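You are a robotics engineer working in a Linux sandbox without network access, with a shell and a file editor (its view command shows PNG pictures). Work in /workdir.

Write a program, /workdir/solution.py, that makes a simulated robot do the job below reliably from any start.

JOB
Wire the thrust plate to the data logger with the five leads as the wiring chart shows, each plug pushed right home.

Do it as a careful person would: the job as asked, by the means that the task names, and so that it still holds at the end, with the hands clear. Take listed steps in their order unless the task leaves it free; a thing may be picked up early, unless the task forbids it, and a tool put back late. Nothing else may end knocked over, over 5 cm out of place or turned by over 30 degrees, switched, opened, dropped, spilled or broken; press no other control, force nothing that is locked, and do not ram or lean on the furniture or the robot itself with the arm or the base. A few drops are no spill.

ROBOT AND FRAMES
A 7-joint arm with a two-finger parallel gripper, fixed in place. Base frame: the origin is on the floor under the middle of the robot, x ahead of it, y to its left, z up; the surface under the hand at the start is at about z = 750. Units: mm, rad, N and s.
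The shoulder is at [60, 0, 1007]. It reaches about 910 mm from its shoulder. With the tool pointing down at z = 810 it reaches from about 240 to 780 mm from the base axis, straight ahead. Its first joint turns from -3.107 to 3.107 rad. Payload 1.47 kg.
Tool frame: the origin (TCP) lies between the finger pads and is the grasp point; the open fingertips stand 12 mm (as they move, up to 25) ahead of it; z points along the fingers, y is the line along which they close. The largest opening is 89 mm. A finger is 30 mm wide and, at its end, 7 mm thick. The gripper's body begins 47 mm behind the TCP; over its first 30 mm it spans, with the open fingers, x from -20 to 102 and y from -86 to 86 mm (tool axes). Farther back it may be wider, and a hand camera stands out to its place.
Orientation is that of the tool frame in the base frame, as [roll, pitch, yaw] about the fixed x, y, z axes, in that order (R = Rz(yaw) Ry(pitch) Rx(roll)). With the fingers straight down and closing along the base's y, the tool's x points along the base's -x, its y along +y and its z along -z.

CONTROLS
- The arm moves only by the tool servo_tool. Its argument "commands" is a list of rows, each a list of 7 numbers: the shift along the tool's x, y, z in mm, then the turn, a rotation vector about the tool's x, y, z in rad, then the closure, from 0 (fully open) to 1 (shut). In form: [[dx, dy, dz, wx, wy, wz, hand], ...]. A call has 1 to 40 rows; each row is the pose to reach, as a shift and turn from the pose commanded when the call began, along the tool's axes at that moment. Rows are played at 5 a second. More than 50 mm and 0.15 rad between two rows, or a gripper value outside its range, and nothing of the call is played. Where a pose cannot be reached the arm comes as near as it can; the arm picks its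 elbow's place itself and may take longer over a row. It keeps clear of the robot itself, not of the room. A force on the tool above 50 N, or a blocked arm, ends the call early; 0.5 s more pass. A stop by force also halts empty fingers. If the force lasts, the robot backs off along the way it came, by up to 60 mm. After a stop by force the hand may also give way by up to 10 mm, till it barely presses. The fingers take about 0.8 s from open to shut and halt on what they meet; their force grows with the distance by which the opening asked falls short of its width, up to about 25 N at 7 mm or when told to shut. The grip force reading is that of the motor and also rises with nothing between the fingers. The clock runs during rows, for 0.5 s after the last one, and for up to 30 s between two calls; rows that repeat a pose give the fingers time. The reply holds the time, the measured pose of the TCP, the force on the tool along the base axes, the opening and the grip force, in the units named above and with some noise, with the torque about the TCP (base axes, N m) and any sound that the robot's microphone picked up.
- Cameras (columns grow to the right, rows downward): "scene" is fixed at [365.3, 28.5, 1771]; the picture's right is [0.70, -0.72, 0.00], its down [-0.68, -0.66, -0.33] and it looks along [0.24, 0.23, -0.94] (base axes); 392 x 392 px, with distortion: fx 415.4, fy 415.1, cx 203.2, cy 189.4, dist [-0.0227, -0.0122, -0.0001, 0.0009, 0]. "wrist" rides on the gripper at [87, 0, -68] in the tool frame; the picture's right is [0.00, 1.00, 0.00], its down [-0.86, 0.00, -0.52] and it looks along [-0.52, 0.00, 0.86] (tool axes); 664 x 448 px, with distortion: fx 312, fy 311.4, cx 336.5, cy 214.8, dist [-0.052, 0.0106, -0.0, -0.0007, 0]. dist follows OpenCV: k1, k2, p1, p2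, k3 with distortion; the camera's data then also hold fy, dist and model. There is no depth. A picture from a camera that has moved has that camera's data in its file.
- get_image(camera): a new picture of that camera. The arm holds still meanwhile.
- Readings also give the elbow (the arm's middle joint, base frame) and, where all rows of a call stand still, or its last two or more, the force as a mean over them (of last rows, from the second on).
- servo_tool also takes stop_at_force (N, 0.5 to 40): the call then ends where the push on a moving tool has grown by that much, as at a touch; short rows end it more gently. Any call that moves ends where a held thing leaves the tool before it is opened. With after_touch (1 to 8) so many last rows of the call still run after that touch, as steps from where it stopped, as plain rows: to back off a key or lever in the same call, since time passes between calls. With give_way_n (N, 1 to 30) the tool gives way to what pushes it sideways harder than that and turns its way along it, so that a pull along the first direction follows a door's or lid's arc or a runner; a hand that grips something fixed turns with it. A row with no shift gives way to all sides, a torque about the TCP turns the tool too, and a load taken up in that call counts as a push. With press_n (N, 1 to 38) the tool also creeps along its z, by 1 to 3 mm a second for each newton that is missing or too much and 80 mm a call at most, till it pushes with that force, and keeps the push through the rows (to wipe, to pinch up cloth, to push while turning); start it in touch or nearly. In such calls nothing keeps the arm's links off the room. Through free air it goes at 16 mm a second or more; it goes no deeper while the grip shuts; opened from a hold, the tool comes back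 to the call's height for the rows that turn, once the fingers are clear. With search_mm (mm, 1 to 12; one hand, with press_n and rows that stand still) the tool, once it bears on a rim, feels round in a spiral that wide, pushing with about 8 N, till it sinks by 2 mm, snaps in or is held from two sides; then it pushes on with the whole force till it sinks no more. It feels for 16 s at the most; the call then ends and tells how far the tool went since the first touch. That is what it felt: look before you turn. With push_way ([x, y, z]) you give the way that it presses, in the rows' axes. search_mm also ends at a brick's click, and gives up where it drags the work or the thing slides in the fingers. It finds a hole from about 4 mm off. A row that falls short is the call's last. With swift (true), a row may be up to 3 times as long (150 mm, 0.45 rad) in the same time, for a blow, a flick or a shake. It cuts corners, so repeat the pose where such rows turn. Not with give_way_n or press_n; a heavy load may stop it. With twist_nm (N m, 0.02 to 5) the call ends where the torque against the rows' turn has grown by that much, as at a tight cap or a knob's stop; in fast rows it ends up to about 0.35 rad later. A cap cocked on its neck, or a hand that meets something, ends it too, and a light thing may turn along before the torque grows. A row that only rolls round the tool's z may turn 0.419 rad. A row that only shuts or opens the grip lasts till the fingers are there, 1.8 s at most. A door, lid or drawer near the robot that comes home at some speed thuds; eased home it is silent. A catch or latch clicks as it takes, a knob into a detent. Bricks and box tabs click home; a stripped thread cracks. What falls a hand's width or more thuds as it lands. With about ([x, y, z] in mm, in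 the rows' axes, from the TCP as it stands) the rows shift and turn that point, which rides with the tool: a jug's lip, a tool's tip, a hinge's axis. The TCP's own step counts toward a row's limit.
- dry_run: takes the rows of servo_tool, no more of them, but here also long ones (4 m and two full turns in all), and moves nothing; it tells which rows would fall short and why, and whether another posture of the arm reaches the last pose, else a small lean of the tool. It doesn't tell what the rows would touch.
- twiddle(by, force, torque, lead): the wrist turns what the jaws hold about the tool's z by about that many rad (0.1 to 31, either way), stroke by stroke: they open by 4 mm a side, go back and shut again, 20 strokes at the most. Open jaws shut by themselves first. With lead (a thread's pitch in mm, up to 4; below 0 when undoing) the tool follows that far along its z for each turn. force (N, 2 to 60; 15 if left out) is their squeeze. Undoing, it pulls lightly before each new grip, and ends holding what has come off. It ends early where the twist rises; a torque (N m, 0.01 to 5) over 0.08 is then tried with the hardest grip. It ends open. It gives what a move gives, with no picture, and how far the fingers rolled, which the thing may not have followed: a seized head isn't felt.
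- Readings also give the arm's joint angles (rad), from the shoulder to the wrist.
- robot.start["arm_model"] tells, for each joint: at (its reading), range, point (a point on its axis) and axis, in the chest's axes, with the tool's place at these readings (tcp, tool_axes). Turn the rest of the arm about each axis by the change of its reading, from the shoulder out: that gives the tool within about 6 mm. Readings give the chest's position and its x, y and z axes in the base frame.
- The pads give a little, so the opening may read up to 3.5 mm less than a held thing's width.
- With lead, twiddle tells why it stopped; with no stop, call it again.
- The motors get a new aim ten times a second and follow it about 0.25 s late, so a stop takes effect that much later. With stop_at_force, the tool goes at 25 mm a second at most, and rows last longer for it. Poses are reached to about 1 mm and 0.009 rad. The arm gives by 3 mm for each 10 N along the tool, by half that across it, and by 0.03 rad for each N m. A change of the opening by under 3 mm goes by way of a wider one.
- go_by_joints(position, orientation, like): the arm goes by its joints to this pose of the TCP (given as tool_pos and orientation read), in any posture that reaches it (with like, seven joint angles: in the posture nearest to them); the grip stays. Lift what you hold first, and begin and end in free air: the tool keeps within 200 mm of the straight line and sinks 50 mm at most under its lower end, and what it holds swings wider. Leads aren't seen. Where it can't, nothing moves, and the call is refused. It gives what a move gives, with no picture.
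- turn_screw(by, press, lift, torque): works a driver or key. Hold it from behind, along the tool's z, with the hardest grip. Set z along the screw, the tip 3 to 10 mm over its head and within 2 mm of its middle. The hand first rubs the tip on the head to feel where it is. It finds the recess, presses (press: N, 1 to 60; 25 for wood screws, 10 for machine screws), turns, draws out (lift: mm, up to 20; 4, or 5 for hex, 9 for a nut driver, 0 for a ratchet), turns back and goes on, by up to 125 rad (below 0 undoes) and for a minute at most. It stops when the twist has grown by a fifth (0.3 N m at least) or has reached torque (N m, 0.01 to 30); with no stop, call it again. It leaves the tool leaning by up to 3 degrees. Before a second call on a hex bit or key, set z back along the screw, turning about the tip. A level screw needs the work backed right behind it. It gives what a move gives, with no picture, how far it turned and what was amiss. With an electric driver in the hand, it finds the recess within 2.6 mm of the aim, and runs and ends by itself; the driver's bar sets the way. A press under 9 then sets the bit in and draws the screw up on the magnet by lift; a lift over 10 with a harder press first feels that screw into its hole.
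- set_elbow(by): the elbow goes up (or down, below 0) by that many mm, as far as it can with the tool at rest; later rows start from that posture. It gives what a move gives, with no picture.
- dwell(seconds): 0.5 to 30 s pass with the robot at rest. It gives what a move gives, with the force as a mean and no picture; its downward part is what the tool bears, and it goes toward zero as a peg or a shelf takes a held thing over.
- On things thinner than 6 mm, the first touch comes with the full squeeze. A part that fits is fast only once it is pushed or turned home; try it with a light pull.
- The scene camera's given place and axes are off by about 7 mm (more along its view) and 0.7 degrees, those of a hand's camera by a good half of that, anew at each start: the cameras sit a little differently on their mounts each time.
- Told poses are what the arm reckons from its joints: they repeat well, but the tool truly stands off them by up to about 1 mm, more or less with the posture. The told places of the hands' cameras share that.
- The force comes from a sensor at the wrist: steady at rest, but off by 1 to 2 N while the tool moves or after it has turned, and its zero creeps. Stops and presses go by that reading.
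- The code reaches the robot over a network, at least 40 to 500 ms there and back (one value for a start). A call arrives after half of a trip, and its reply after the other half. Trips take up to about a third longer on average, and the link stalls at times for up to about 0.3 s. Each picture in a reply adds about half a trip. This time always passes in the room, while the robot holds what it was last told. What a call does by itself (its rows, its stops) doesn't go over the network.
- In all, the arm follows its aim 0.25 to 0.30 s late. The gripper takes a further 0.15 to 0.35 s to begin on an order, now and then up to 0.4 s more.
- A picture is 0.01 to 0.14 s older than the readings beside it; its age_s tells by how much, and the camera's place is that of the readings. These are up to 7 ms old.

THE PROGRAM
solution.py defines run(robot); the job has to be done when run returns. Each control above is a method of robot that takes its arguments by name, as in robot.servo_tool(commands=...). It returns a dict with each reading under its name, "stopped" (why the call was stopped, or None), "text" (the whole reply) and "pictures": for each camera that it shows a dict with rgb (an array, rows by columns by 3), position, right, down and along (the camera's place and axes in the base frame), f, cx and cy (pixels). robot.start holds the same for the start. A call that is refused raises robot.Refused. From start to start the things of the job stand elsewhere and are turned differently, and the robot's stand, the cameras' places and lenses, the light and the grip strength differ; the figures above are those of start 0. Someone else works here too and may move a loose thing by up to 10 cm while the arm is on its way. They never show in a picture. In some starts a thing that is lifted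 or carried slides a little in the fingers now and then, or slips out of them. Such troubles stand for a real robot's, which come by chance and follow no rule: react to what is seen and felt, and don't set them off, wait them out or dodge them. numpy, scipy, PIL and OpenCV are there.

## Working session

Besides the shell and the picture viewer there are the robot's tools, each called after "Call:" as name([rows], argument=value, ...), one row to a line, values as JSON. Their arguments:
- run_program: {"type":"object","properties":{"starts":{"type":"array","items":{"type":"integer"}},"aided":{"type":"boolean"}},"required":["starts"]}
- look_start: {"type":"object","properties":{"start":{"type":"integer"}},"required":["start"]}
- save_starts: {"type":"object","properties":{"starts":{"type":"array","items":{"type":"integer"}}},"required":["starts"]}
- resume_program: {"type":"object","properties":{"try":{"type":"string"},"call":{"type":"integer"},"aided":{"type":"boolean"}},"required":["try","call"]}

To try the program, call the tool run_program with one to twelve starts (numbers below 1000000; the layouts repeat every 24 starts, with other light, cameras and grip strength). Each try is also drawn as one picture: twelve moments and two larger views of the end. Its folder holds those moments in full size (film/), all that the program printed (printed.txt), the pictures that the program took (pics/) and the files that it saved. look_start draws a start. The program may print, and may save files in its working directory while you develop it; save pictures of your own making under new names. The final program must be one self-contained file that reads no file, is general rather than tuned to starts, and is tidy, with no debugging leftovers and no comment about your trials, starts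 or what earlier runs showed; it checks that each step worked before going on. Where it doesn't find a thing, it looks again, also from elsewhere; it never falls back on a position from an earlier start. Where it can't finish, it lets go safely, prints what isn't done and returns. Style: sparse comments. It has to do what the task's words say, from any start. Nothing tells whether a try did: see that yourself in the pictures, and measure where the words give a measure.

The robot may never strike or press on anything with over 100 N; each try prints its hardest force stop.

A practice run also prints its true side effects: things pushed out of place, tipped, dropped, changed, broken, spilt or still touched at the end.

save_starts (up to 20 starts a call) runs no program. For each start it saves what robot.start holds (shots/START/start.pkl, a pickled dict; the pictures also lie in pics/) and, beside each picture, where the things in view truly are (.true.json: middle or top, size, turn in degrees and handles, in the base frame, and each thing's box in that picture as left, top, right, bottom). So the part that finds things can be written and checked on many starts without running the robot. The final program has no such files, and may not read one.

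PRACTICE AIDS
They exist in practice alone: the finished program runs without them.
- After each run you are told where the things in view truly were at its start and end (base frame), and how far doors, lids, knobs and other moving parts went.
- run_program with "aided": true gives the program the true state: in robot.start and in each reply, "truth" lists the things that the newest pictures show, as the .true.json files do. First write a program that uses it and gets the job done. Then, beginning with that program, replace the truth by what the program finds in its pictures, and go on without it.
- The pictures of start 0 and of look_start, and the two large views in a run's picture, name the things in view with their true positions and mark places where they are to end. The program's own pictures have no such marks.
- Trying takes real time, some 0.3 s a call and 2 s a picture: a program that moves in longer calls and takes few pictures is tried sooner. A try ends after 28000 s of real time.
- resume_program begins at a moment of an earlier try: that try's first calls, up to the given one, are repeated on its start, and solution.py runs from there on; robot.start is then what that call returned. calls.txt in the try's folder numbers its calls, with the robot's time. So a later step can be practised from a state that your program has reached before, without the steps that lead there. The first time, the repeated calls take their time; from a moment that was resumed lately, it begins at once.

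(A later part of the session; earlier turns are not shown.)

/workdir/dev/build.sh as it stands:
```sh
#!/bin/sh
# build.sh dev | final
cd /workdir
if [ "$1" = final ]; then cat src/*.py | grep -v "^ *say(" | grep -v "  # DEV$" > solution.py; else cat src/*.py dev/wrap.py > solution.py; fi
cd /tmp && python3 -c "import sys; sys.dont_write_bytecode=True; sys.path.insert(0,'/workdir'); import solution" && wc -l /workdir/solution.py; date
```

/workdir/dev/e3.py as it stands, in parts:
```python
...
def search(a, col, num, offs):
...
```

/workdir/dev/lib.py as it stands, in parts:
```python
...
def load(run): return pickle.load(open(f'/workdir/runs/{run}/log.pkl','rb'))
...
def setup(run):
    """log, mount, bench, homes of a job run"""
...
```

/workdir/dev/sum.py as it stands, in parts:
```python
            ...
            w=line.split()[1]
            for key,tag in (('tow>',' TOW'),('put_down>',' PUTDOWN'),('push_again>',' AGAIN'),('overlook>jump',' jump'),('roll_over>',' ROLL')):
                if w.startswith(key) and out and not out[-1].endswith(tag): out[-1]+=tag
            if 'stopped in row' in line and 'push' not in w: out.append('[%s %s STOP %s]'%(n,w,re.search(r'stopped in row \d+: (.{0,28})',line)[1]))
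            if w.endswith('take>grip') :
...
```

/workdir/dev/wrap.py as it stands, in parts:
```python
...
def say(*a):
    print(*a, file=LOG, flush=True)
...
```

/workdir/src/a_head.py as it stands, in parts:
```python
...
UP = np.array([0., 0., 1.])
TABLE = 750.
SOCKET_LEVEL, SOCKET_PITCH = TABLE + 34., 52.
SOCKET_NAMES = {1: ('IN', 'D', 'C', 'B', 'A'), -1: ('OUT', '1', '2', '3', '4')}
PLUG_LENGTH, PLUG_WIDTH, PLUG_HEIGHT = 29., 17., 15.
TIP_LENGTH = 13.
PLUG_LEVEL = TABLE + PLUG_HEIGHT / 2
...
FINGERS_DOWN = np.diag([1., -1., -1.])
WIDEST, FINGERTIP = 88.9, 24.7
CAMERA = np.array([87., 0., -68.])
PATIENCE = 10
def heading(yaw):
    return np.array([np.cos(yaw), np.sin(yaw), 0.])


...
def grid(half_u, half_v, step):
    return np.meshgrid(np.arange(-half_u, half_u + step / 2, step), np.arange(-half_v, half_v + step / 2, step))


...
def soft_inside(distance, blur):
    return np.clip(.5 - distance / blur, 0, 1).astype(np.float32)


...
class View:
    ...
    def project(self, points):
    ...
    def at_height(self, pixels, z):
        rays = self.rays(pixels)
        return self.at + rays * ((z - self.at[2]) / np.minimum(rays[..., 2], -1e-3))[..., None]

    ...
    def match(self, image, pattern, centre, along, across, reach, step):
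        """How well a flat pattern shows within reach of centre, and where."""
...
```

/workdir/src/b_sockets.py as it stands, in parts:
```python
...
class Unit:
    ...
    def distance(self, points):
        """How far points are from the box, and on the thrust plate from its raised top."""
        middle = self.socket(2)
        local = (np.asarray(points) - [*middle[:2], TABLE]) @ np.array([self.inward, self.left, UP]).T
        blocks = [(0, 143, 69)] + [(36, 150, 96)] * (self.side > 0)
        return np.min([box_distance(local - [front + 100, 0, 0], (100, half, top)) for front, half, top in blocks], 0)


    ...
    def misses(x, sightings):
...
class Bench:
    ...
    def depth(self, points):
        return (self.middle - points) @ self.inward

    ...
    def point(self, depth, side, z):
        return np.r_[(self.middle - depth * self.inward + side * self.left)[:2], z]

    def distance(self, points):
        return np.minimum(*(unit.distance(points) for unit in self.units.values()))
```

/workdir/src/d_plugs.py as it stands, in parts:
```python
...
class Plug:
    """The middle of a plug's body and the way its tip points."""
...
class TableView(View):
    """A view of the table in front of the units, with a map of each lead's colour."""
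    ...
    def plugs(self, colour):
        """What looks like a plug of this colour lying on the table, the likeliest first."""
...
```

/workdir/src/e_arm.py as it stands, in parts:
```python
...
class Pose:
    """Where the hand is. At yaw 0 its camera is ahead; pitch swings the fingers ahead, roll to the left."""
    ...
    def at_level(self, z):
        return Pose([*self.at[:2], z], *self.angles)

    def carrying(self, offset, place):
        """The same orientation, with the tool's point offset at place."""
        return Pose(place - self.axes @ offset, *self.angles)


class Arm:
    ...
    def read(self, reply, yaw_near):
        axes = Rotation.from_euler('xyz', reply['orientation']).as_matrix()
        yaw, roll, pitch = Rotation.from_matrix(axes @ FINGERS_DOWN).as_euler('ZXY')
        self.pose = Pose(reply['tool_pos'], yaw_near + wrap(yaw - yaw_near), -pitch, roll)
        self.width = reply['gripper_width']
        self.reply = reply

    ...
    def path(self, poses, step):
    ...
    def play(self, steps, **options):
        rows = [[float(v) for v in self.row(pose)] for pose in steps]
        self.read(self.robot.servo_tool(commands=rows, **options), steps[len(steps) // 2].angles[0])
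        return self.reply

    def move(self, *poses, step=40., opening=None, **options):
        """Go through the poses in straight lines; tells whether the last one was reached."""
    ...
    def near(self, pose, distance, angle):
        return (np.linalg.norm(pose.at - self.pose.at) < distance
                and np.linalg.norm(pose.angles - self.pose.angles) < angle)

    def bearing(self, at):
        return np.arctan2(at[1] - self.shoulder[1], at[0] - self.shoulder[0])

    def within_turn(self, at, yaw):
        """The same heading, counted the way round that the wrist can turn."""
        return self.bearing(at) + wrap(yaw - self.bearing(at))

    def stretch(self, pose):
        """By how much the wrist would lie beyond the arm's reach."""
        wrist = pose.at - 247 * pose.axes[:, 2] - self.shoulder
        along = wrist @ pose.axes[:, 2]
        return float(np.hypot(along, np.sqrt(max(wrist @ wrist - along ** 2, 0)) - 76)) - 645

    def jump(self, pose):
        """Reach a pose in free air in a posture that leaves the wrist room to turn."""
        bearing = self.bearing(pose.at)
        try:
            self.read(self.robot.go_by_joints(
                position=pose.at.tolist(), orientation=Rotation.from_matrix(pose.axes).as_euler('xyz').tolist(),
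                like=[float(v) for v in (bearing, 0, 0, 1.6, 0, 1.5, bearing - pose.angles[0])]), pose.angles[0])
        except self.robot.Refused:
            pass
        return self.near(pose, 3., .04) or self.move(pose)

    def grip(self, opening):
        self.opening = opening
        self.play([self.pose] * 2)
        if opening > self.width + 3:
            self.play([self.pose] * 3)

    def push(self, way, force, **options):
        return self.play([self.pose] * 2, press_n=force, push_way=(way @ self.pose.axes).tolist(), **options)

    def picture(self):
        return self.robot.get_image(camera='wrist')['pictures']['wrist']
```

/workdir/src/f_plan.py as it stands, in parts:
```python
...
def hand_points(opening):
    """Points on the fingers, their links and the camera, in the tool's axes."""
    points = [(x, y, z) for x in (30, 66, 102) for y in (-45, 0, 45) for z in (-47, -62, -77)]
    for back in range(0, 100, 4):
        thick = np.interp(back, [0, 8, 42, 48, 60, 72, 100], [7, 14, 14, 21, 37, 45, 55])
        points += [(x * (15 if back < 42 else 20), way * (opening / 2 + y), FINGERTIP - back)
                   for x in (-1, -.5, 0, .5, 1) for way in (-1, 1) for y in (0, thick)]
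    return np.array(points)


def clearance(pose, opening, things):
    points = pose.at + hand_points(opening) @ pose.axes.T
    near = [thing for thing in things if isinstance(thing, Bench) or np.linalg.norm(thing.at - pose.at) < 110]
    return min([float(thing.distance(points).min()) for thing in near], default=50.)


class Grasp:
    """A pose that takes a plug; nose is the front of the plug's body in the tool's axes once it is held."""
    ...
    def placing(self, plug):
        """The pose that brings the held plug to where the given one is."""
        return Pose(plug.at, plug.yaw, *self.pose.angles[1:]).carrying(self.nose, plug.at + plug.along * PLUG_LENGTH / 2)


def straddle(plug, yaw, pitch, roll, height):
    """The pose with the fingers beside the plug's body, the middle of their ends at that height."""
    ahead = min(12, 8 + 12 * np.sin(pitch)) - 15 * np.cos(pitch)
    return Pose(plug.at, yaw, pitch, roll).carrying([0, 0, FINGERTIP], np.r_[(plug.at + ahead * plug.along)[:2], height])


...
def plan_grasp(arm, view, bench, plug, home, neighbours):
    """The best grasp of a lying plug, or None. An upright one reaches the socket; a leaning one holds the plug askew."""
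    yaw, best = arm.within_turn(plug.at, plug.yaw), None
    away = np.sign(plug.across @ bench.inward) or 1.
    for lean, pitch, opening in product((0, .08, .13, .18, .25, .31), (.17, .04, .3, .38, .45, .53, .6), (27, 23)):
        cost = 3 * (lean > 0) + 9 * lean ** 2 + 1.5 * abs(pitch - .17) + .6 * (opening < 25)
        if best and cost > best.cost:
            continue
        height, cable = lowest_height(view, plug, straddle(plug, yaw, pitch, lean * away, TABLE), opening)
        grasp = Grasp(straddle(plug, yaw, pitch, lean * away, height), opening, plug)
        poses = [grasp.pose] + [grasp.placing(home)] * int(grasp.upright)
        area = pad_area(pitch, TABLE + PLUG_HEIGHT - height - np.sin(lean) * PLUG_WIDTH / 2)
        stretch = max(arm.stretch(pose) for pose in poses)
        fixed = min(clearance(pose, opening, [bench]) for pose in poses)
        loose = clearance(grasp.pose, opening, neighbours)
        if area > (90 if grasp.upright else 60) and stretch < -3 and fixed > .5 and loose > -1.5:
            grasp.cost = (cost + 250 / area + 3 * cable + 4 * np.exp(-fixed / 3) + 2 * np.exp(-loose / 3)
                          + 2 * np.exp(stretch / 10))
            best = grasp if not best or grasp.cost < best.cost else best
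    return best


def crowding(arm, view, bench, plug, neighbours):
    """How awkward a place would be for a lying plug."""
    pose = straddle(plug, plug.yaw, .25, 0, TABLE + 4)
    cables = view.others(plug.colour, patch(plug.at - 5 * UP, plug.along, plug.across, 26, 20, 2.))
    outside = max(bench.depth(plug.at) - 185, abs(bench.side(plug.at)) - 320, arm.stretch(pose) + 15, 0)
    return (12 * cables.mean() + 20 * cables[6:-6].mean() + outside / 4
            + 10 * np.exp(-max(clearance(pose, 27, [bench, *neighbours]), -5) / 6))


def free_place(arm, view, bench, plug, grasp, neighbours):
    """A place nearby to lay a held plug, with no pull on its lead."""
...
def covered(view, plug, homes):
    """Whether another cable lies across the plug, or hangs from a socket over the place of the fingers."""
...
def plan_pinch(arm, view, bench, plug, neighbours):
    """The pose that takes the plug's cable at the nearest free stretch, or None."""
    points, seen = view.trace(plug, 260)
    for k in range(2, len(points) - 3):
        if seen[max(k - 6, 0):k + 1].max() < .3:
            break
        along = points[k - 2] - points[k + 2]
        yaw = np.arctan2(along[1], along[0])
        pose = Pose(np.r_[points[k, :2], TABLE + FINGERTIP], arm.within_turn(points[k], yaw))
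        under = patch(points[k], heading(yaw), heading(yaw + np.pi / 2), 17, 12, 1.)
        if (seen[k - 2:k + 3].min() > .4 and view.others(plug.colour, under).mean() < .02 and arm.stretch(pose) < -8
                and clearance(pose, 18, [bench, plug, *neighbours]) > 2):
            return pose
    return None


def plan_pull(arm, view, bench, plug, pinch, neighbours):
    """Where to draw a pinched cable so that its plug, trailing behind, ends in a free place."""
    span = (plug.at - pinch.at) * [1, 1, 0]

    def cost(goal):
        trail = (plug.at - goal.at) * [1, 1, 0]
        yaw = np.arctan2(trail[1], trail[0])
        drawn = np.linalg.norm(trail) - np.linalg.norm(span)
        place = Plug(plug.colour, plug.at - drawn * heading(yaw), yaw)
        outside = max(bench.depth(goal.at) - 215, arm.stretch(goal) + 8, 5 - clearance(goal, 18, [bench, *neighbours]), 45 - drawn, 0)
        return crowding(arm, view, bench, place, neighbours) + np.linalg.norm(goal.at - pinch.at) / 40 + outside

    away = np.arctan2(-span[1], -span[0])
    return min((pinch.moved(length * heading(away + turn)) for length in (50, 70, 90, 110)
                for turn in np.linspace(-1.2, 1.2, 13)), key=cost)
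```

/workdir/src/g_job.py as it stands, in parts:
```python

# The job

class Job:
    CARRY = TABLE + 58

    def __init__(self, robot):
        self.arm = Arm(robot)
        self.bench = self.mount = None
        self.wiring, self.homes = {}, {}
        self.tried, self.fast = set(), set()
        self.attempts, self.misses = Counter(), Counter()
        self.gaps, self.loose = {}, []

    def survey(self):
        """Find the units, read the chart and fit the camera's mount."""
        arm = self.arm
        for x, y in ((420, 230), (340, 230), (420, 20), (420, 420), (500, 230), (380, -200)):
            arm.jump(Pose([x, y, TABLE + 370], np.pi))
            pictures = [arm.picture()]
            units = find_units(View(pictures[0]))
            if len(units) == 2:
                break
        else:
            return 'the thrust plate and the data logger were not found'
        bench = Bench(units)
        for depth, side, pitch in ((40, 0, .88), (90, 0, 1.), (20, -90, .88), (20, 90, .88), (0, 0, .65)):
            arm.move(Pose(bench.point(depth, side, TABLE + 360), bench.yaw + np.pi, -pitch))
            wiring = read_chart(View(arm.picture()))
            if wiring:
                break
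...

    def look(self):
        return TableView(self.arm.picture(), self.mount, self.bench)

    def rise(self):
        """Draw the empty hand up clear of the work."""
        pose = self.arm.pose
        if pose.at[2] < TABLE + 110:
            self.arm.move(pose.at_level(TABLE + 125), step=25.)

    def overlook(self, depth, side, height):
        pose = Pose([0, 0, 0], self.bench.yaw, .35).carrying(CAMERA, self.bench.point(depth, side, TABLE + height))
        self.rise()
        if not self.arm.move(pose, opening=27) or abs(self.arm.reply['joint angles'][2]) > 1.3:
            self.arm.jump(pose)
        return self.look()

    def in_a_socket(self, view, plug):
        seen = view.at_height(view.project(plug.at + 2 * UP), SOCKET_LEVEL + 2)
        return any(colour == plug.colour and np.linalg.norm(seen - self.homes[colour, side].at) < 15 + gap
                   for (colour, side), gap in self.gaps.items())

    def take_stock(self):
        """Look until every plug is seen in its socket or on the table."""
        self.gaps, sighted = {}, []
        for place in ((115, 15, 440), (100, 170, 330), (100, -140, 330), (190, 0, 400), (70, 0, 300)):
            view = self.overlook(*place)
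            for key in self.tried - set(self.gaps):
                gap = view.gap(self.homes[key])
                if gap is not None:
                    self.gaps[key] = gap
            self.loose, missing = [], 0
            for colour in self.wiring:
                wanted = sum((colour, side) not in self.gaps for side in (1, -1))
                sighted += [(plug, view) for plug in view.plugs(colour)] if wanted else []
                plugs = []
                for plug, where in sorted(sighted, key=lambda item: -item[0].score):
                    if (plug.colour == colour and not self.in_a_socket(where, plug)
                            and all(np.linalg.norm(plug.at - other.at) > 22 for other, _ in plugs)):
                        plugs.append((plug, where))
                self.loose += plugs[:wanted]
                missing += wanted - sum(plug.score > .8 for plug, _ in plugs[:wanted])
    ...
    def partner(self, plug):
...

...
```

View /workdir/view/out.png

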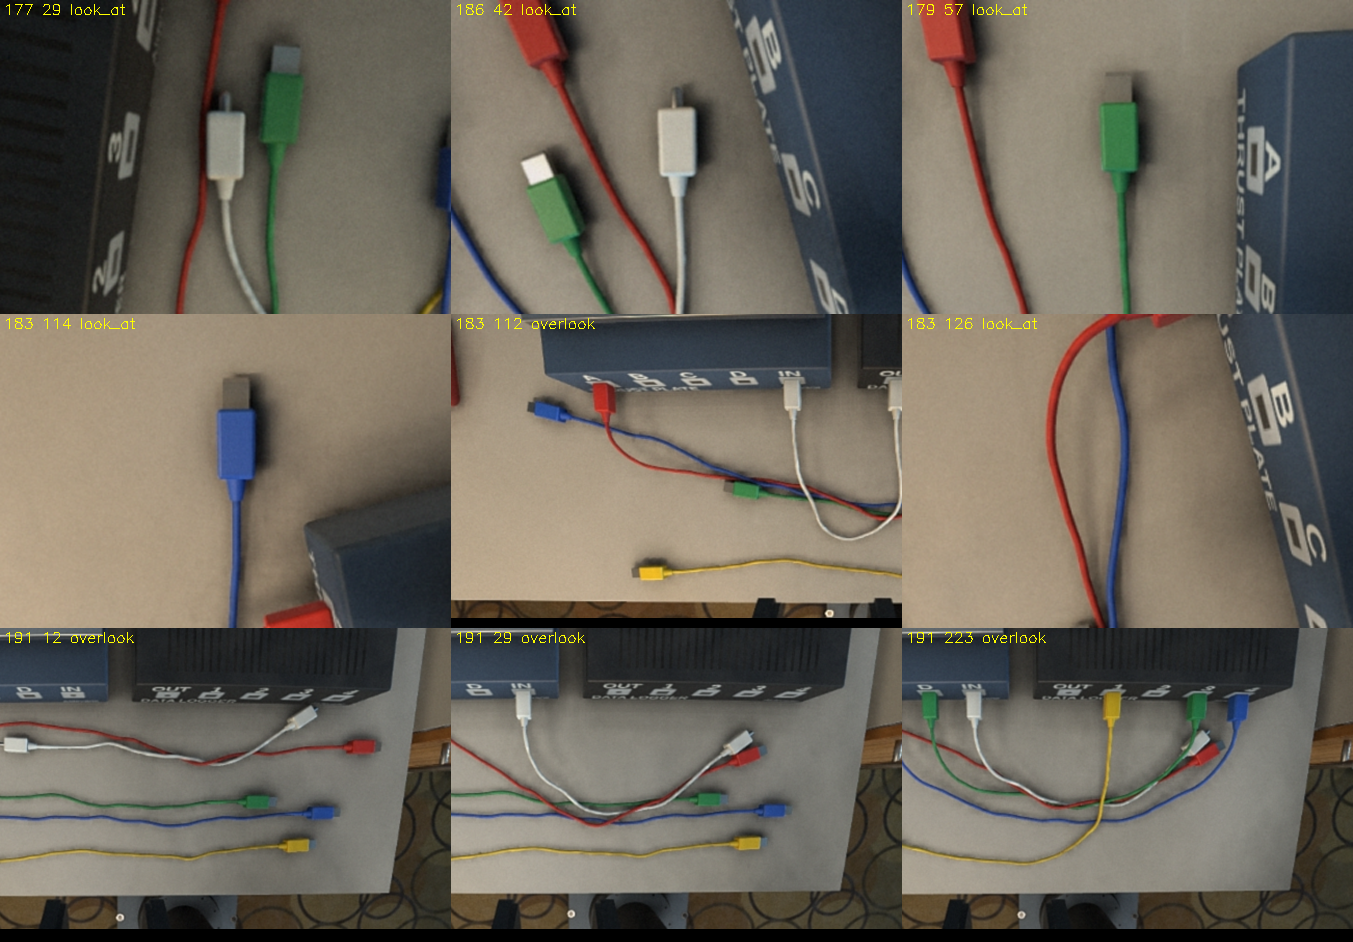

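```bash
cd /workdir/dev && cat > t15.py <<'EOF'
from lib import *
import re
# clearance by the hand model at the end of every take descent
for d in sorted(sum([glob.glob(f'/workdir/runs/{a}*') for a in sys.argv[1:]],[])):
    r=d.split('/')[-1]; log,m,B,H=setup(r); L=open(d+'/log.txt').read().split('\n'); prev=''
    for line in L:
        if 'take>move' in line and 'take>move' in prev:
            a=re.findall(r'\[([^]]*)\]',line); at=np.array(a[0].split(),float); ang=np.radians(np.array(a[1].split(),float)); w=float(re.search(r' w ([\d.]+)',line)[1])
            pose=Pose(at,*ang); hp=hand_points(w); D=B.distance(pose.at+hp@pose.axes.T); k=D.argmin()
            if D[k]<7 or 'stopped' in line: print(r[-3:],line.split()[0],'clear %.1f'%D[k],'point',hp[k],'back %d'%(24.7-hp[k][2]),'z %.0f'%(pose.at+pose.axes@hp[k])[2],np.degrees(ang).round(),'w',w,'F',a[2],'STOP' if 'stopped' in line else '')
        prev=line
EOF
python3 t15.py 013 011
```

```text
t10 31 clear 6.8 point [ 20.  -53.4 -39.3] back 64 z 822 [-67.   9.   0.] w 27.4 F  0.  -0.1  0.  
t10 61 clear 6.9 point [ 10.  -45.4 -31.3] back 56 z 824 [-88.   2.  14.] w 27.4 F -0.2  0.1 -0.2 
t16 16 clear 6.4 point [-20.  -45.1 -31.3] back 56 z 822 [-90.   2.  14.] w 26.8 F -0.3 -0.3 -0.1 
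t16 33 clear 4.6 point [15.  27.2 16.7] back 8 z 772 [20. 17.  0.] w 26.4 F 0.  0.1 0.  
t16 78 clear 6.0 point [-20.   65.7 -67.3] back 92 z 847 [ 83.  26. -11.] w 27.2 F 0.1 0.  0.  
t23 263 clear 2.0 point [15.  25.6 16.7] back 8 z 777 [ 80.  10. -18.] w 23.2 F 0.  0.1 0.1 
t23 284 clear 5.6 point [102.  45. -47.] back 71 z 849 [34. 10. -5.] w 27.2 F 0.3 0.  0.3 
t23 301 clear 4.5 point [ 15.  -27.6  16.7] back 8 z 777 [-58.  10.  14.] w 27.2 F 0.1 0.  0.2 
rt9 31 clear 4.7 point [  0.  -25.4  16.7] back 8 z 774 [-89.   2.  18.] w 22.8 F -0.1 -0.1  0.2 
rt9 46 clear 2.5 point [-15.   25.6  16.7] back 8 z 774 [ 97.   2. -18.] w 23.2 F 0.  0.1 0.1 
rt9 65 clear 4.7 point [ 20.  -51.3 -39.3] back 64 z 820 [-58.  26.  -8.] w 23.2 F 0.  0.1 0.2 
rt9 106 clear 4.9 point [ 20.   53.1 -39.3] back 64 z 821 [70. 10.  0.] w 26.8 F  0.4 -0.2  0.  
171 48 clear 6.6 point [ 10.  -50.5 -35.3] back 60 z 824 [-87.   2.  10.] w 26.9 F  0.2 -0.2 -0.1 
171 76 clear 3.4 point [-20.   45.1 -31.3] back 56 z 822 [ 94.   2. -14.] w 26.9 F 0.  0.2 0.  
172 16 clear 4.4 point [-20.   55.4 -43.3] back 68 z 821 [108.   2.   0.] w 26.2 F  0.1 -0.3  0.8 
172 61 clear 0.4 point [-20.   37.9 -27.3] back 52 z 815 [ 73.  10. -14.] w 23.2 F -0.3  0.5  0.  
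172 104 clear 0.8 point [ 15.  -27.5  16.7] back 8 z 779 [-65.  26.   5.] w 27.0 F -1.  -0.3  2.1 
176 16 clear 5.4 point [-20.  -50.1 -35.3] back 60 z 824 [-90.   2.  10.] w 26.2 F 0.2 0.  0.1 
176 46 clear 6.6 point [15.  20.4 24.7] back 0 z 764 [16. 17.  0.] w 26.9 F -0.1  0.   0.1 
176 76 clear 4.7 point [-20.   43.4 -31.3] back 56 z 823 [ 91.   3. -18.] w 23.4 F 0.  0.1 0.2 
177 31 clear 6.3 point [-20.  -51.  -39.3] back 64 z 822 [-79.  26.   8.] w 22.7 F -0.2  0.2  0.7 STOP
177 38 clear 5.9 point [-20.  -51.  -39.3] back 64 z 822 [-78.  26.   8.] w 22.7 F 0.  0.1 1.2 STOP
177 74 clear 2.6 point [-20.   39.8 -27.3] back 52 z 817 [ 90.   2. -14.] w 26.9 F  0.   0.3 -0.1 
177 103 clear 3.1 point [ 20.  -43.5 -31.3] back 56 z 822 [-78.   2.  14.] w 23.7 F -0.1 -0.4  0.4 
179 44 clear 1.8 point [ 20.   45.  -31.3] back 56 z 820 [57. 26.  0.] w 26.7 F -0.6  0.2  0.  
179 59 clear 5.0 point [-20.   53.9 -43.3] back 68 z 821 [86. 10. -0.] w 23.2 F -0.6 -0.4  0.6 STOP
182 119 clear 2.9 point [-20.   39.8 -27.3] back 52 z 817 [108.   2. -14.] w 26.9 F -0.1  0.1 -0.2 
183 16 clear 5.0 point [-20.  -42.9 -31.3] back 56 z 823 [-86.   3.  14.] w 22.4 F  0.3 -0.1  0.2 
183 45 clear 6.0 point [ 20.  -45.2 -31.3] back 56 z 824 [-85.   2.  14.] w 27.0 F -0.3  0.2  0.2 
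183 88 clear 2.0 point [15.  25.4 16.7] back 8 z 776 [ 49.  10. -14.] w 22.8 F -0.1  0.2 -0.1 
184 16 clear 6.6 point [-20.  -43.3 -31.3] back 56 z 821 [-91.   2.  14.] w 23.2 F  0.1  0.  -0.1 
184 46 clear 6.6 point [15.  20.4 24.7] back 0 z 764 [14. 17. -0.] w 26.9 F  0.  -0.1 -0.2 
184 61 clear 4.8 point [-20.   58.5 -47.3] back 72 z 819 [83. 17.  0.] w 26.9 F -0.1 -0.3  0.  
186 44 clear 4.2 point [  0.   51.1 -39.3] back 64 z 822 [71. 26.  0.] w 22.8 F -2.3 -0.9  2.  STOP
186 51 clear 3.9 point [ 10.   48.4 -35.3] back 60 z 822 [70. 26. -0.] w 22.8 F -0.6 -0.5  0.6 STOP
191 16 clear 3.6 point [-20.   53.7 -43.3] back 68 z 820 [85. 10.  0.] w 22.8 F -0.6  0.2  2.6 
```

```bash
cd /workdir && python3 - <<'EOF'
s=open('/workdir/src/f_plan.py').read()
s=s.replace('''        thick = np.interp(back, [0, 8, 42, 48, 60, 72, 100], [7, 14, 14, 21, 37, 45, 55])
        points += [(x * (15 if back < 42 else 20), way * (opening / 2 + y), FINGERTIP - back)
                   for x in (-1, -.5, 0, .5, 1) for way in (-1, 1) for y in (0, thick)]
''','''        outer = (np.interp(back, [0, 8, 42, 48, 60, 72, 100], [20.5, 27.5, 27.5, 34.5, 53.5, 62.5, 71.5])
                 + (opening - OPENING) * (.5 if back < 50 else .2))
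        points += [(x * (15 if back < 42 else 20), way * y, FINGERTIP - back)
                   for x in (-1, -.5, 0, .5, 1) for way in (-1, 1) for y in (opening / 2, outer)]
''')
s=s.replace("(27, 23))","(OPENING, 23))").replace("(opening < 25)","(opening < OPENING)").replace("clearance(pose, 27,","clearance(pose, OPENING,")
s=s.replace("clearance(pose, 18,","clearance(pose, PINCH_OPENING,").replace("clearance(goal, 18,","clearance(goal, PINCH_OPENING,")
s=s.replace("TABLE + FINGERTIP], arm.within_turn","TABLE + FINGERTIP + .8], arm.within_turn")
s=s.replace("np.linspace(-1.2, 1.2, 13)","np.linspace(-1, 1, 11)")
s=s.replace('''        outside = max(bench.depth(goal.at) - 215, arm.stretch(goal) + 8, 5 - clearance(goal, PINCH_OPENING, [bench, *neighbours]), 45 - drawn, 0)
''','''        outside = max(bench.depth(goal.at) - 200, arm.stretch(goal) + 8, 45 - drawn, 0,
                      5 - clearance(goal, PINCH_OPENING, [bench, *neighbours]))
''')
open('/workdir/src/f_plan.py','w').write(s)
s=open('/workdir/src/a_head.py').read()
s=s.replace("WIDEST, FINGERTIP = 88.9, 24.7","WIDEST, OPENING, PINCH_OPENING, FINGERTIP = 88.9, 27., 18., 24.7")
open('/workdir/src/a_head.py','w').write(s)
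s=open('/workdir/src/e_arm.py').read()
s=s.replace('''    def jump(self, pose):''','''    def swivelled(self):
        return abs(self.reply['joint angles'][0] - self.bearing(self.pose.at)) > .4

    def jump(self, pose):''').replace("in a posture that leaves the wrist room to turn","with the elbow up, a posture that leaves all joints room to turn")
open('/workdir/src/e_arm.py','w').write(s)

s=open('/workdir/src/g_job.py').read()
survey=s[s.index('    def survey'):s.index('    def look(self')]
new='''

# The job

class Loose:
    """A plug on the table, the view that showed it, its socket and the ways to get at it."""

    def __init__(self, plug, view):
        self.plug, self.view = plug, view
        self.key = self.partner = self.grasp = self.pinch = None
        self.neighbours = []

    @property
    def stuck(self):
        return not self.grasp and not self.pinch


class Job:
    """Sockets and their plugs go by the key (colour, side)."""
    CARRY = TABLE + 58

    def __init__(self, robot):
        self.arm = Arm(robot)
        self.bench = self.mount = self.overview = None
        self.wiring, self.homes, self.spans = {}, {}, Counter()
        self.tried, self.fast, self.gaps, self.loose = set(), set(), {}, []
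        self.attempts, self.misses, self.tows = Counter(), Counter(), Counter()

'''+survey+'''    def look(self):
        return TableView(self.arm.picture(), self.mount, self.bench)

    def rise(self):
        if self.arm.pose.at[2] < TABLE + 110:
            self.arm.move(self.arm.pose.at_level(TABLE + 125), step=25.)

    def overlook(self, depth, side, height):
        pose = Pose([0, 0, 0], self.bench.yaw, .35).carrying(CAMERA, self.bench.point(depth, side, TABLE + height))
        self.rise()
        if not self.arm.move(pose, opening=OPENING) or self.arm.swivelled():
            self.arm.jump(pose)
        return self.look()

    def look_at(self, at, yaw):
        """A view from straight above a place on the table."""
        eye = np.r_[at[:2], TABLE + 220] - self.bench.inward * np.clip(30 - self.bench.depth(at), 0, 30)
        yaw = self.arm.within_turn(at, yaw)
        poses = [Pose(at, yaw, pitch).carrying(CAMERA, eye - back * heading(yaw) + pitch * 20 * UP)
                 for back in (0, 30) for pitch in (.2, .4, .6)]
        self.arm.move(next((pose for pose in poses if self.arm.stretch(pose) < -8), poses[-1]), opening=OPENING)
        return self.look()

    def in_a_socket(self, item):
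        seen = item.view.at_height(item.view.project(item.plug.at + 2 * UP), SOCKET_LEVEL + 2)
        return any(key[0] == item.plug.colour and np.linalg.norm(seen - self.homes[key].at) < 15 + gap
                   for key, gap in self.gaps.items())

    def empty_sockets(self, colour):
        return [(colour, side) for side in (1, -1) if (colour, side) not in self.gaps]

    def take_stock(self):
        """Look until every plug is seen in its socket or on the table."""
        self.gaps, sighted, views = {}, [], []
        for place in ((115, 15, 440), (100, 170, 330), (100, -140, 330), (190, 0, 400), (70, 0, 300)):
            views.append(self.overlook(*place))
            gaps = {key: views[-1].gap(self.homes[key]) for key in self.tried - set(self.gaps)}
            self.gaps.update({key: gap for key, gap in gaps.items() if gap is not None})
            self.loose = []
            for colour in filter(self.empty_sockets, self.wiring):
                sighted += [Loose(plug, views[-1]) for plug in views[-1].plugs(colour)]
                ends = []
                for item in sorted(sighted, key=lambda item: -item.plug.score):
                    if (item.plug.colour == colour and not self.in_a_socket(item)
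                            and all(np.linalg.norm(item.plug.at - end.plug.at) > 22 for end in ends)):
                        ends.append(item)
                self.loose += ends[:len(self.empty_sockets(colour))]
            if len(self.gaps) + sum(item.plug.score > .8 for item in self.loose) == len(self.homes):
                break
        for key in self.fast - set(self.gaps):
            doubtful = [item for item in self.loose if item.plug.colour == key[0] and item.plug.score <= .8]
            if sum(item.plug.colour == key[0] for item in self.loose) - len(doubtful) < len(self.empty_sockets(key[0])):
                self.gaps[key] = 0.
                self.loose = [item for item in self.loose if item not in doubtful]
        self.fast &= set(self.gaps)
        self.overview = views[0]

    def undone(self):
        return [key for key in self.homes if key not in self.fast or self.gaps[key] > 4]

    def assess(self, item):
        """Work out a lying plug's socket and how the plug can be taken or moved."""
        plug = item.plug
        others = [other for other in self.loose if other is not item]
        item.partner = next((other for other in others if other.plug.colour == plug.colour), None)
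        item.neighbours = [other.plug for other in others] + [self.homes[key] for key in self.gaps]
        span = plug.at - (item.partner.plug.at if item.partner else self.bench.middle)
        item.key = self.empty_sockets(plug.colour)[0 if span @ self.bench.left > 0 else -1]
        if item.partner:
            self.spans[plug.colour] = max(self.spans[plug.colour], np.linalg.norm(span))
        if self.misses[item.key] < 2:
            item.grasp = self.plan(item, item.view, plug)
        if not item.grasp and self.misses[item.key] < 4:
            item.pinch = plan_pinch(self.arm, item.view, self.bench, plug, item.neighbours)

    def plan(self, item, view, plug):
        if self.attempts[item.key] < 4 and covered(view, plug, [self.homes[key] for key in self.gaps]):
            return None
        return plan_grasp(self.arm, view, self.bench, plug, self.homes[item.key], item.neighbours)

    def shading(self, item):
        """How much the plug, once in its socket, would hang over the plugs that still lie about."""
        home = self.homes[item.key]
        return sum(np.exp(-((other.plug.at - home.at) @ home.across / 50) ** 2)
                   * np.interp(self.bench.depth(other.plug.at), [70, 190], [8, 0])
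                   for other in self.loose if other is not item)

    def option(self, item):
        """What to do about a lying plug, and how late: those by the units go first, before others hang over them."""
        cost = self.bench.depth(item.plug.at) / 25 + 3 * (abs(self.attempts[item.key] - 1) - 1)
        far_end_in = (item.key[0], -item.key[1]) in self.gaps
        if item.grasp:
            urgent = item.partner and item.partner.stuck and self.bench.depth(item.partner.plug.at) < 110
            return (cost + self.shading(item) * item.grasp.upright + min(item.grasp.cost, 6) / 2 - 2 * far_end_in
                    - 10 * bool(urgent)), self.connect
        if item.pinch:
            return cost + 4, self.drag
        return (cost + 30, self.haul) if far_end_in and self.tows[item.key[0]] < 3 else (cost + 40, self.connect)

    def next_step(self):
        """Do the most fitting thing next; tells whether there was any."""
        for key in self.undone():
            if key in self.gaps and self.attempts[key] < PATIENCE:
                self.attempts[key] += 3
                self.push_again(key)
                return True
        for item in self.loose:
            self.assess(item)
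        options = [(*self.option(item), item) for item in self.loose if self.attempts[item.key] < PATIENCE]
        if not options:
            return False
        _, action, item = min(options, key=lambda option: option[0])
        say('  CHOOSE', item.key, action.__name__, item.plug.at, np.degrees(item.plug.yaw).round(), 'of', [(o[2].key, round(o[0], 1)) for o in sorted(options, key=lambda o: o[0])[:4]])
        moved = action(item)
        self.attempts[item.key] += 1
        self.misses[item.key] = 0 if moved else self.misses[item.key] + 1
        return True

    def connect(self, item):
        """Take a lying plug to its socket, or else to where it can be taken squarely; tells whether it was caught."""
        view = self.look_at(item.plug.at, item.plug.yaw)
        plug = next((plug for plug in view.plugs(item.key[0]) if np.linalg.norm(plug.at - item.plug.at) < 20), None)
        grasp = plug and self.plan(item, view, plug)
        say('NOTE unseen') if not plug else say('  PLUG', plug.at, np.degrees(plug.yaw).round(1), round(plug.score, 2), grasp and (np.degrees(grasp.pose.angles), grasp.opening, grasp.nose, round(grasp.cost, 1)))
        if not grasp or not self.take(grasp):
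            return False
        self.lift(grasp)
        if grasp.upright and item.partner and item.partner.stuck:
            self.tow(grasp, item.partner)
        if not (grasp.upright and self.insert(grasp, item.key)):
            self.put_down(grasp, plug, item.neighbours)
        return True

    def holding(self):
        return PLUG_HEIGHT - 2 < self.arm.width < PLUG_WIDTH + 3

    def descend(self, pose, opening):
        if not self.arm.move(pose.at_level(TABLE + 120), opening=opening):
            return False
        self.arm.move(pose, step=5., stop_at_force=5)
        return self.arm.near(pose, 3.5, .06)

    def take(self, grasp):
        arm = self.arm
        if not self.descend(grasp.pose, grasp.opening):
            return False
        arm.grip(0)
        if not self.holding():
            arm.grip(grasp.opening)
            return False
        grasp.nose = (grasp.pose.at + grasp.pose.axes @ grasp.nose - arm.pose.at) @ arm.pose.axes * [1, 0, 1]
        return True

    def lift(self, grasp):
        pose = self.arm.pose
        level = self.CARRY - (pose.axes @ grasp.nose)[2]
        out = self.bench.inward * np.clip(60 - self.bench.depth(pose.at), 0, 45) * (self.bench.distance(pose.at) < 60)
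        self.arm.move(pose.moved(12 * UP), pose.moved(-out).at_level(level), step=20.)
        self.arm.picture()  # DEV

    def tow(self, grasp, item):
        """Draw a lying plug out of its corner by pulling on the held end of its lead."""
        if not self.holding():
            return
        bench, plug, way = self.bench, item.plug, -item.key[1]
        span = self.spans[plug.colour] + 130 + 40 * self.tows[plug.colour]
        side = bench.side(plug.at) + way * np.sqrt(max(span ** 2 - (195 - bench.depth(plug.at)) ** 2, 0))
        place = bench.point(195, np.clip(side, -360, 400), self.CARRY)
        yaw = np.arctan2(place[1] - plug.at[1], place[0] - plug.at[0])
        pose = grasp.placing(Plug(plug.colour, place, yaw))
        self.tows[plug.colour] += 1
        self.misses[item.key] = 0
        if self.arm.move(pose.moved(-160 * heading(yaw)), step=25.):
            self.arm.move(pose, step=5., stop_at_force=6)

    def insert(self, grasp, key):
        """Carry the held plug to its socket, push it home and let go; tells whether that worked."""
        arm, home = self.arm, self.homes[key]
        aim = (0, 0, 0, -3, 3)[self.attempts[key] % 5] * UP
        ready = grasp.placing(home).moved(aim - home.along * (TIP_LENGTH + 8))
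        above = ready.moved((self.CARRY - SOCKET_LEVEL) * UP - 22 * home.along)
        if not (self.holding() and arm.move(above, step=25.)):
            return False
        arm.picture()  # DEV
        if self.holding() and arm.move(ready, step=15.) and self.holding() and self.push_home(grasp, key):
            self.let_go()
            return True
        arm.move(arm.pose.moved(-15 * home.along), above, step=10.)
        return False

    def push_home(self, grasp, key):
        """Push the held plug into its socket; it is fast if it clicks or else withstands a light pull."""
        arm, home = self.arm, self.homes[key]
        self.tried.add(key)
        reply = arm.push(home.along, 18, search_mm=5)
        say('  PUSH', key, 'off', self.arm.pose.at - grasp.placing(home).at, reply.get('heard'))
        if 'snap' in str(reply.get('heard')):
            self.fast.add(key)
        elif self.holding() and (grasp.placing(home).at - arm.pose.at) @ home.along < 7:
            arm.move(arm.pose.moved(-home.along))
            if arm.play(arm.path([arm.pose.moved(-7 * home.along)], .7), stop_at_force=4)['stopped'] and self.holding():
                arm.push(home.along, 18)
                self.fast.add(key)
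        return key in self.fast

    def let_go(self):
        self.arm.grip(OPENING)
        back = self.arm.pose.moved(-30 * self.arm.pose.axes[:, 2])
        self.arm.move(back, back.at_level(TABLE + 125), step=20.)

    def take_from_socket(self, key):
        home = self.homes[key]
        plug = Plug(home.colour, home.at - home.along * max(self.gaps[key] - 1, 0), home.yaw)
        poses = [straddle(plug, home.yaw, pitch, 0, plug.at[2] - 4).moved(-2 * home.along) for pitch in (.17, .3, .45, .6)]
        grasp = Grasp(next((pose for pose in poses if self.arm.stretch(pose) < -12), poses[-1]), OPENING, plug)
        return grasp if self.take(grasp) else None

    def unplug(self, grasp, key):
        self.fast.discard(key)
        self.arm.move(self.arm.pose.moved(-25 * self.homes[key].along), step=2.5)
        self.lift(grasp)

    def lay_before(self, grasp, key):
        home = self.homes[key]
        place = Plug(home.colour, self.bench.point(75, self.bench.side(home.at), PLUG_LEVEL), home.yaw)
        self.put_down(grasp, place, [item.plug for item in self.loose] + [self.homes[k] for k in self.gaps if k != key])

    def push_again(self, key):
        """Take hold of a plug that may sit short of home and push it."""
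        self.fast.discard(key)
        grasp = self.take_from_socket(key)
        if not grasp:
            self.tried.discard(key)
        elif self.push_home(grasp, key):
            self.let_go()
        else:
            self.unplug(grasp, key)
            self.lay_before(grasp, key)

    def haul(self, item):
        """Free a plug that can't be got at: unplug the lead's other end, tow with it and plug it in again."""
        key = item.key[0], -item.key[1]
        grasp = self.take_from_socket(key)
        if grasp:
            self.unplug(grasp, key)
            self.tow(grasp, item)
            if not self.insert(grasp, key):
                self.lay_before(grasp, key)
        return bool(grasp)

    def put_down(self, grasp, near, neighbours):
        """Lay a held plug on a free place of the table and open."""
        if self.holding():
            pose = grasp.placing(free_place(self.arm, self.overview, self.bench, near, grasp, neighbours))
            pose = Pose(pose.at, self.arm.within_turn(pose.at, pose.angles[0]), *pose.angles[1:])
            self.arm.move(pose.moved((self.CARRY - PLUG_LEVEL) * UP), step=25.)
            self.arm.move(self.arm.pose.at_level(pose.at[2] + .5), step=5., stop_at_force=3)
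        self.arm.grip(grasp.opening)

    def drag(self, item):
        """Draw a plug that can't be taken to another place by its cable; tells whether the cable was caught."""
        arm, pose = self.arm, item.pinch
        along, across = pose.axes[:, 0], pose.axes[:, 1]
        view = self.look_at(pose.at, pose.angles[0])
        stripe = soft_inside(np.abs(grid(10, 7, .5)[1]) - 2, 2.)
        score, at = view.match(view.maps[item.key[0]], stripe, pose.at_level(TABLE + 3).at, along, across, 7, .5)
        say('  PINCH', pose.at, np.degrees(pose.angles), 'stripe', round(score, 2), at)
        pose = pose.moved(across * ((at - pose.at) @ across))
        if score < .5 or not self.descend(pose, PINCH_OPENING):
            return False
        arm.grip(0)
        caught = 1 < arm.width < 9
        say('NOTE cable w%.1f' % arm.width)
        if caught:
            goal = plan_pull(arm, self.overview, self.bench, item.plug, pose, item.neighbours)
            arm.move(arm.pose.moved(8 * UP), goal.moved(8 * UP), goal.moved(4 * UP), step=5., stop_at_force=6)
        arm.grip(PINCH_OPENING)
        return caught

    def finish(self):
        """Let go and move the hand clear."""
        if self.arm.opening == 0:
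            self.arm.move(self.arm.pose.at_level(TABLE + 30), step=5., stop_at_force=4)
            self.arm.grip(OPENING)
        self.rise()


def run(robot):
    job = Job(robot)
    try:
        trouble = job.survey()
        if trouble:
            print(f'Not done: nothing is wired, as {trouble}.')
            return
        job.take_stock()
        while job.undone() and job.next_step():
            job.take_stock()
            say('  STOCK', {k: round(g, 1) for k, g in job.gaps.items()}, [(i.plug.colour, round(i.plug.score, 2)) for i in job.loose])
    except robot.Refused as refusal:
        print('Stopped early:', refusal)
    finally:
        job.finish()
    for colour, side in job.undone():
        print(f'Not done: the {colour} plug is not home in socket {SOCKET_NAMES[side][job.wiring[colour][side]]}.')
'''
open('/workdir/src/g_job.py','w').write(new)
s=open('/workdir/dev/sum.py').read()
s=s.replace("('overlook>jump',' jump'),","('unplug>',' UNPLUG'),").replace("('push_again>',' AGAIN'),","('take_from_socket>',' AGAIN'),")
s=s.replace("if 'stopped in row' in line and 'push' not in w:","if 'out of reach' in line: out[-1:]=[''.join(out[-1:])+' REACH'+n]\n            if 'stopped in row' in line and 'push' not in w and not ('put_down' in w and 'force on the tool changed' in line):")
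open('/workdir/dev/sum.py','w').write(s)
s=open('/workdir/dev/t15.py').read()
s=s.replace("if 'take>move' in line and 'take>move' in prev:","if re.search('(take|descend)>move',line) and re.search('(take|descend)>move',prev):")
open('/workdir/dev/t15.py','w').write(s)
EOF
dev/build.sh dev; cd dev; python3 t15.py 013 | awk '$4<1.5' | cut -c1-120; python3 t9.py | sed 's/array//g' | tr '|' '\n' | grep "None\|COV\|^[0-9]" | grep -B1 "None\|COV" | cut -c1-110; python3 - <<'EOF'
import json,glob
for s in (0,16,18):
    for f in glob.glob(f'/workdir/shots/{s}/**/*scene*.true.json',recursive=True)[:1]:
        T=json.load(open(f)); T=T if isinstance(T,list) else T.get('things',T)
        print(s,[(t['name'],t.get('centre'),t.get('size')) for t in T if 'plug' not in t['name'] and 'lead' not in t['name']])
EOF
```

```text
1110 /workdir/solution.py
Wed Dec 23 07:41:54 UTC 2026
172 61 clear -0.5 point [-10.   61.7 -47.3] back 72 z 842 [ 73.  10. -14.] w 23.2 F -0.3  0.5  0.  
172 104 clear -0.8 point [-10.  -53.5 -35.3] back 60 z 817 [-65.  26.   5.] w 27.0 F -1.  -0.3  2.1 
179 44 clear 0.4 point [ 10.   53.4 -35.3] back 60 z 819 [57. 26.  0.] w 26.7 F -0.6  0.2  0.  
184 61 clear 0.9 point [-20.   62.5 -47.3] back 72 z 819 [83. 17.  0.] w 26.9 F -0.1 -0.3  0.  
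186 44 clear 0.8 point [  0.   52.7 -35.3] back 60 z 819 [71. 26.  0.] w 22.8 F -2.3 -0.9  2.  STOP
186 51 clear 1.0 point [  0.   52.7 -35.3] back 60 z 818 [70. 26. -0.] w 22.8 F -0.6 -0.5  0.6 STOP
191 16 clear 0.5 point [-10.   55.7 -39.3] back 64 z 818 [85. 10.  0.] w 22.8 F -0.6  0.2  2.6 
3 9 2.6 1.3 r+1 d34 p0.04 r-0.25 w27 h7.6 c6.7 ->[-50. -12.] c1.8 0.2s 
 y+1 d184 COV p0.04 r0.00 w27 h4.6 c2.3 pinch None 
 b+1 d148 None pinch (([  1., -50.]), ([ 41., -57.])) 
 w-1 d19 None pinch (([-44.,  78.]), ([-87.,  23.]))
--
8 10 3.0 1.3 r+1 d29 p0.04 r-0.31 w23 h8.3 c8.0 ->[-53. -22.] c3.0 0.2s 
 w+1 d12 None pinch None
--
16 10 2.9 1.2 r+1 d12 p0.45 r-0.18 w23 h12.0 c10.9 ->[-92. -11.] c3.1 0.2s 
 w+1 d10 None pinch None
--
23 10 2.7 1.4 r-1 d53 p0.04 r0.13 w27 h5.1 c4.8 ->[-30.   7.] c1.7 0.2s 
 w-1 d18 None pinch None
0 [('mug', [690.0, -370.0, 972.0], [116.0, 78.0, 95.0])]
16 [('mug', [640.0, -270.0, 972.0], [116.0, 78.0, 95.0])]
18 []
```

```bash
cd /workdir && sed -i 's/fixed > .5 and loose/fixed > 1.3 and loose/' src/f_plan.py && dev/build.sh dev
```

```text
1110 /workdir/solution.py
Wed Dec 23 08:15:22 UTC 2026
```

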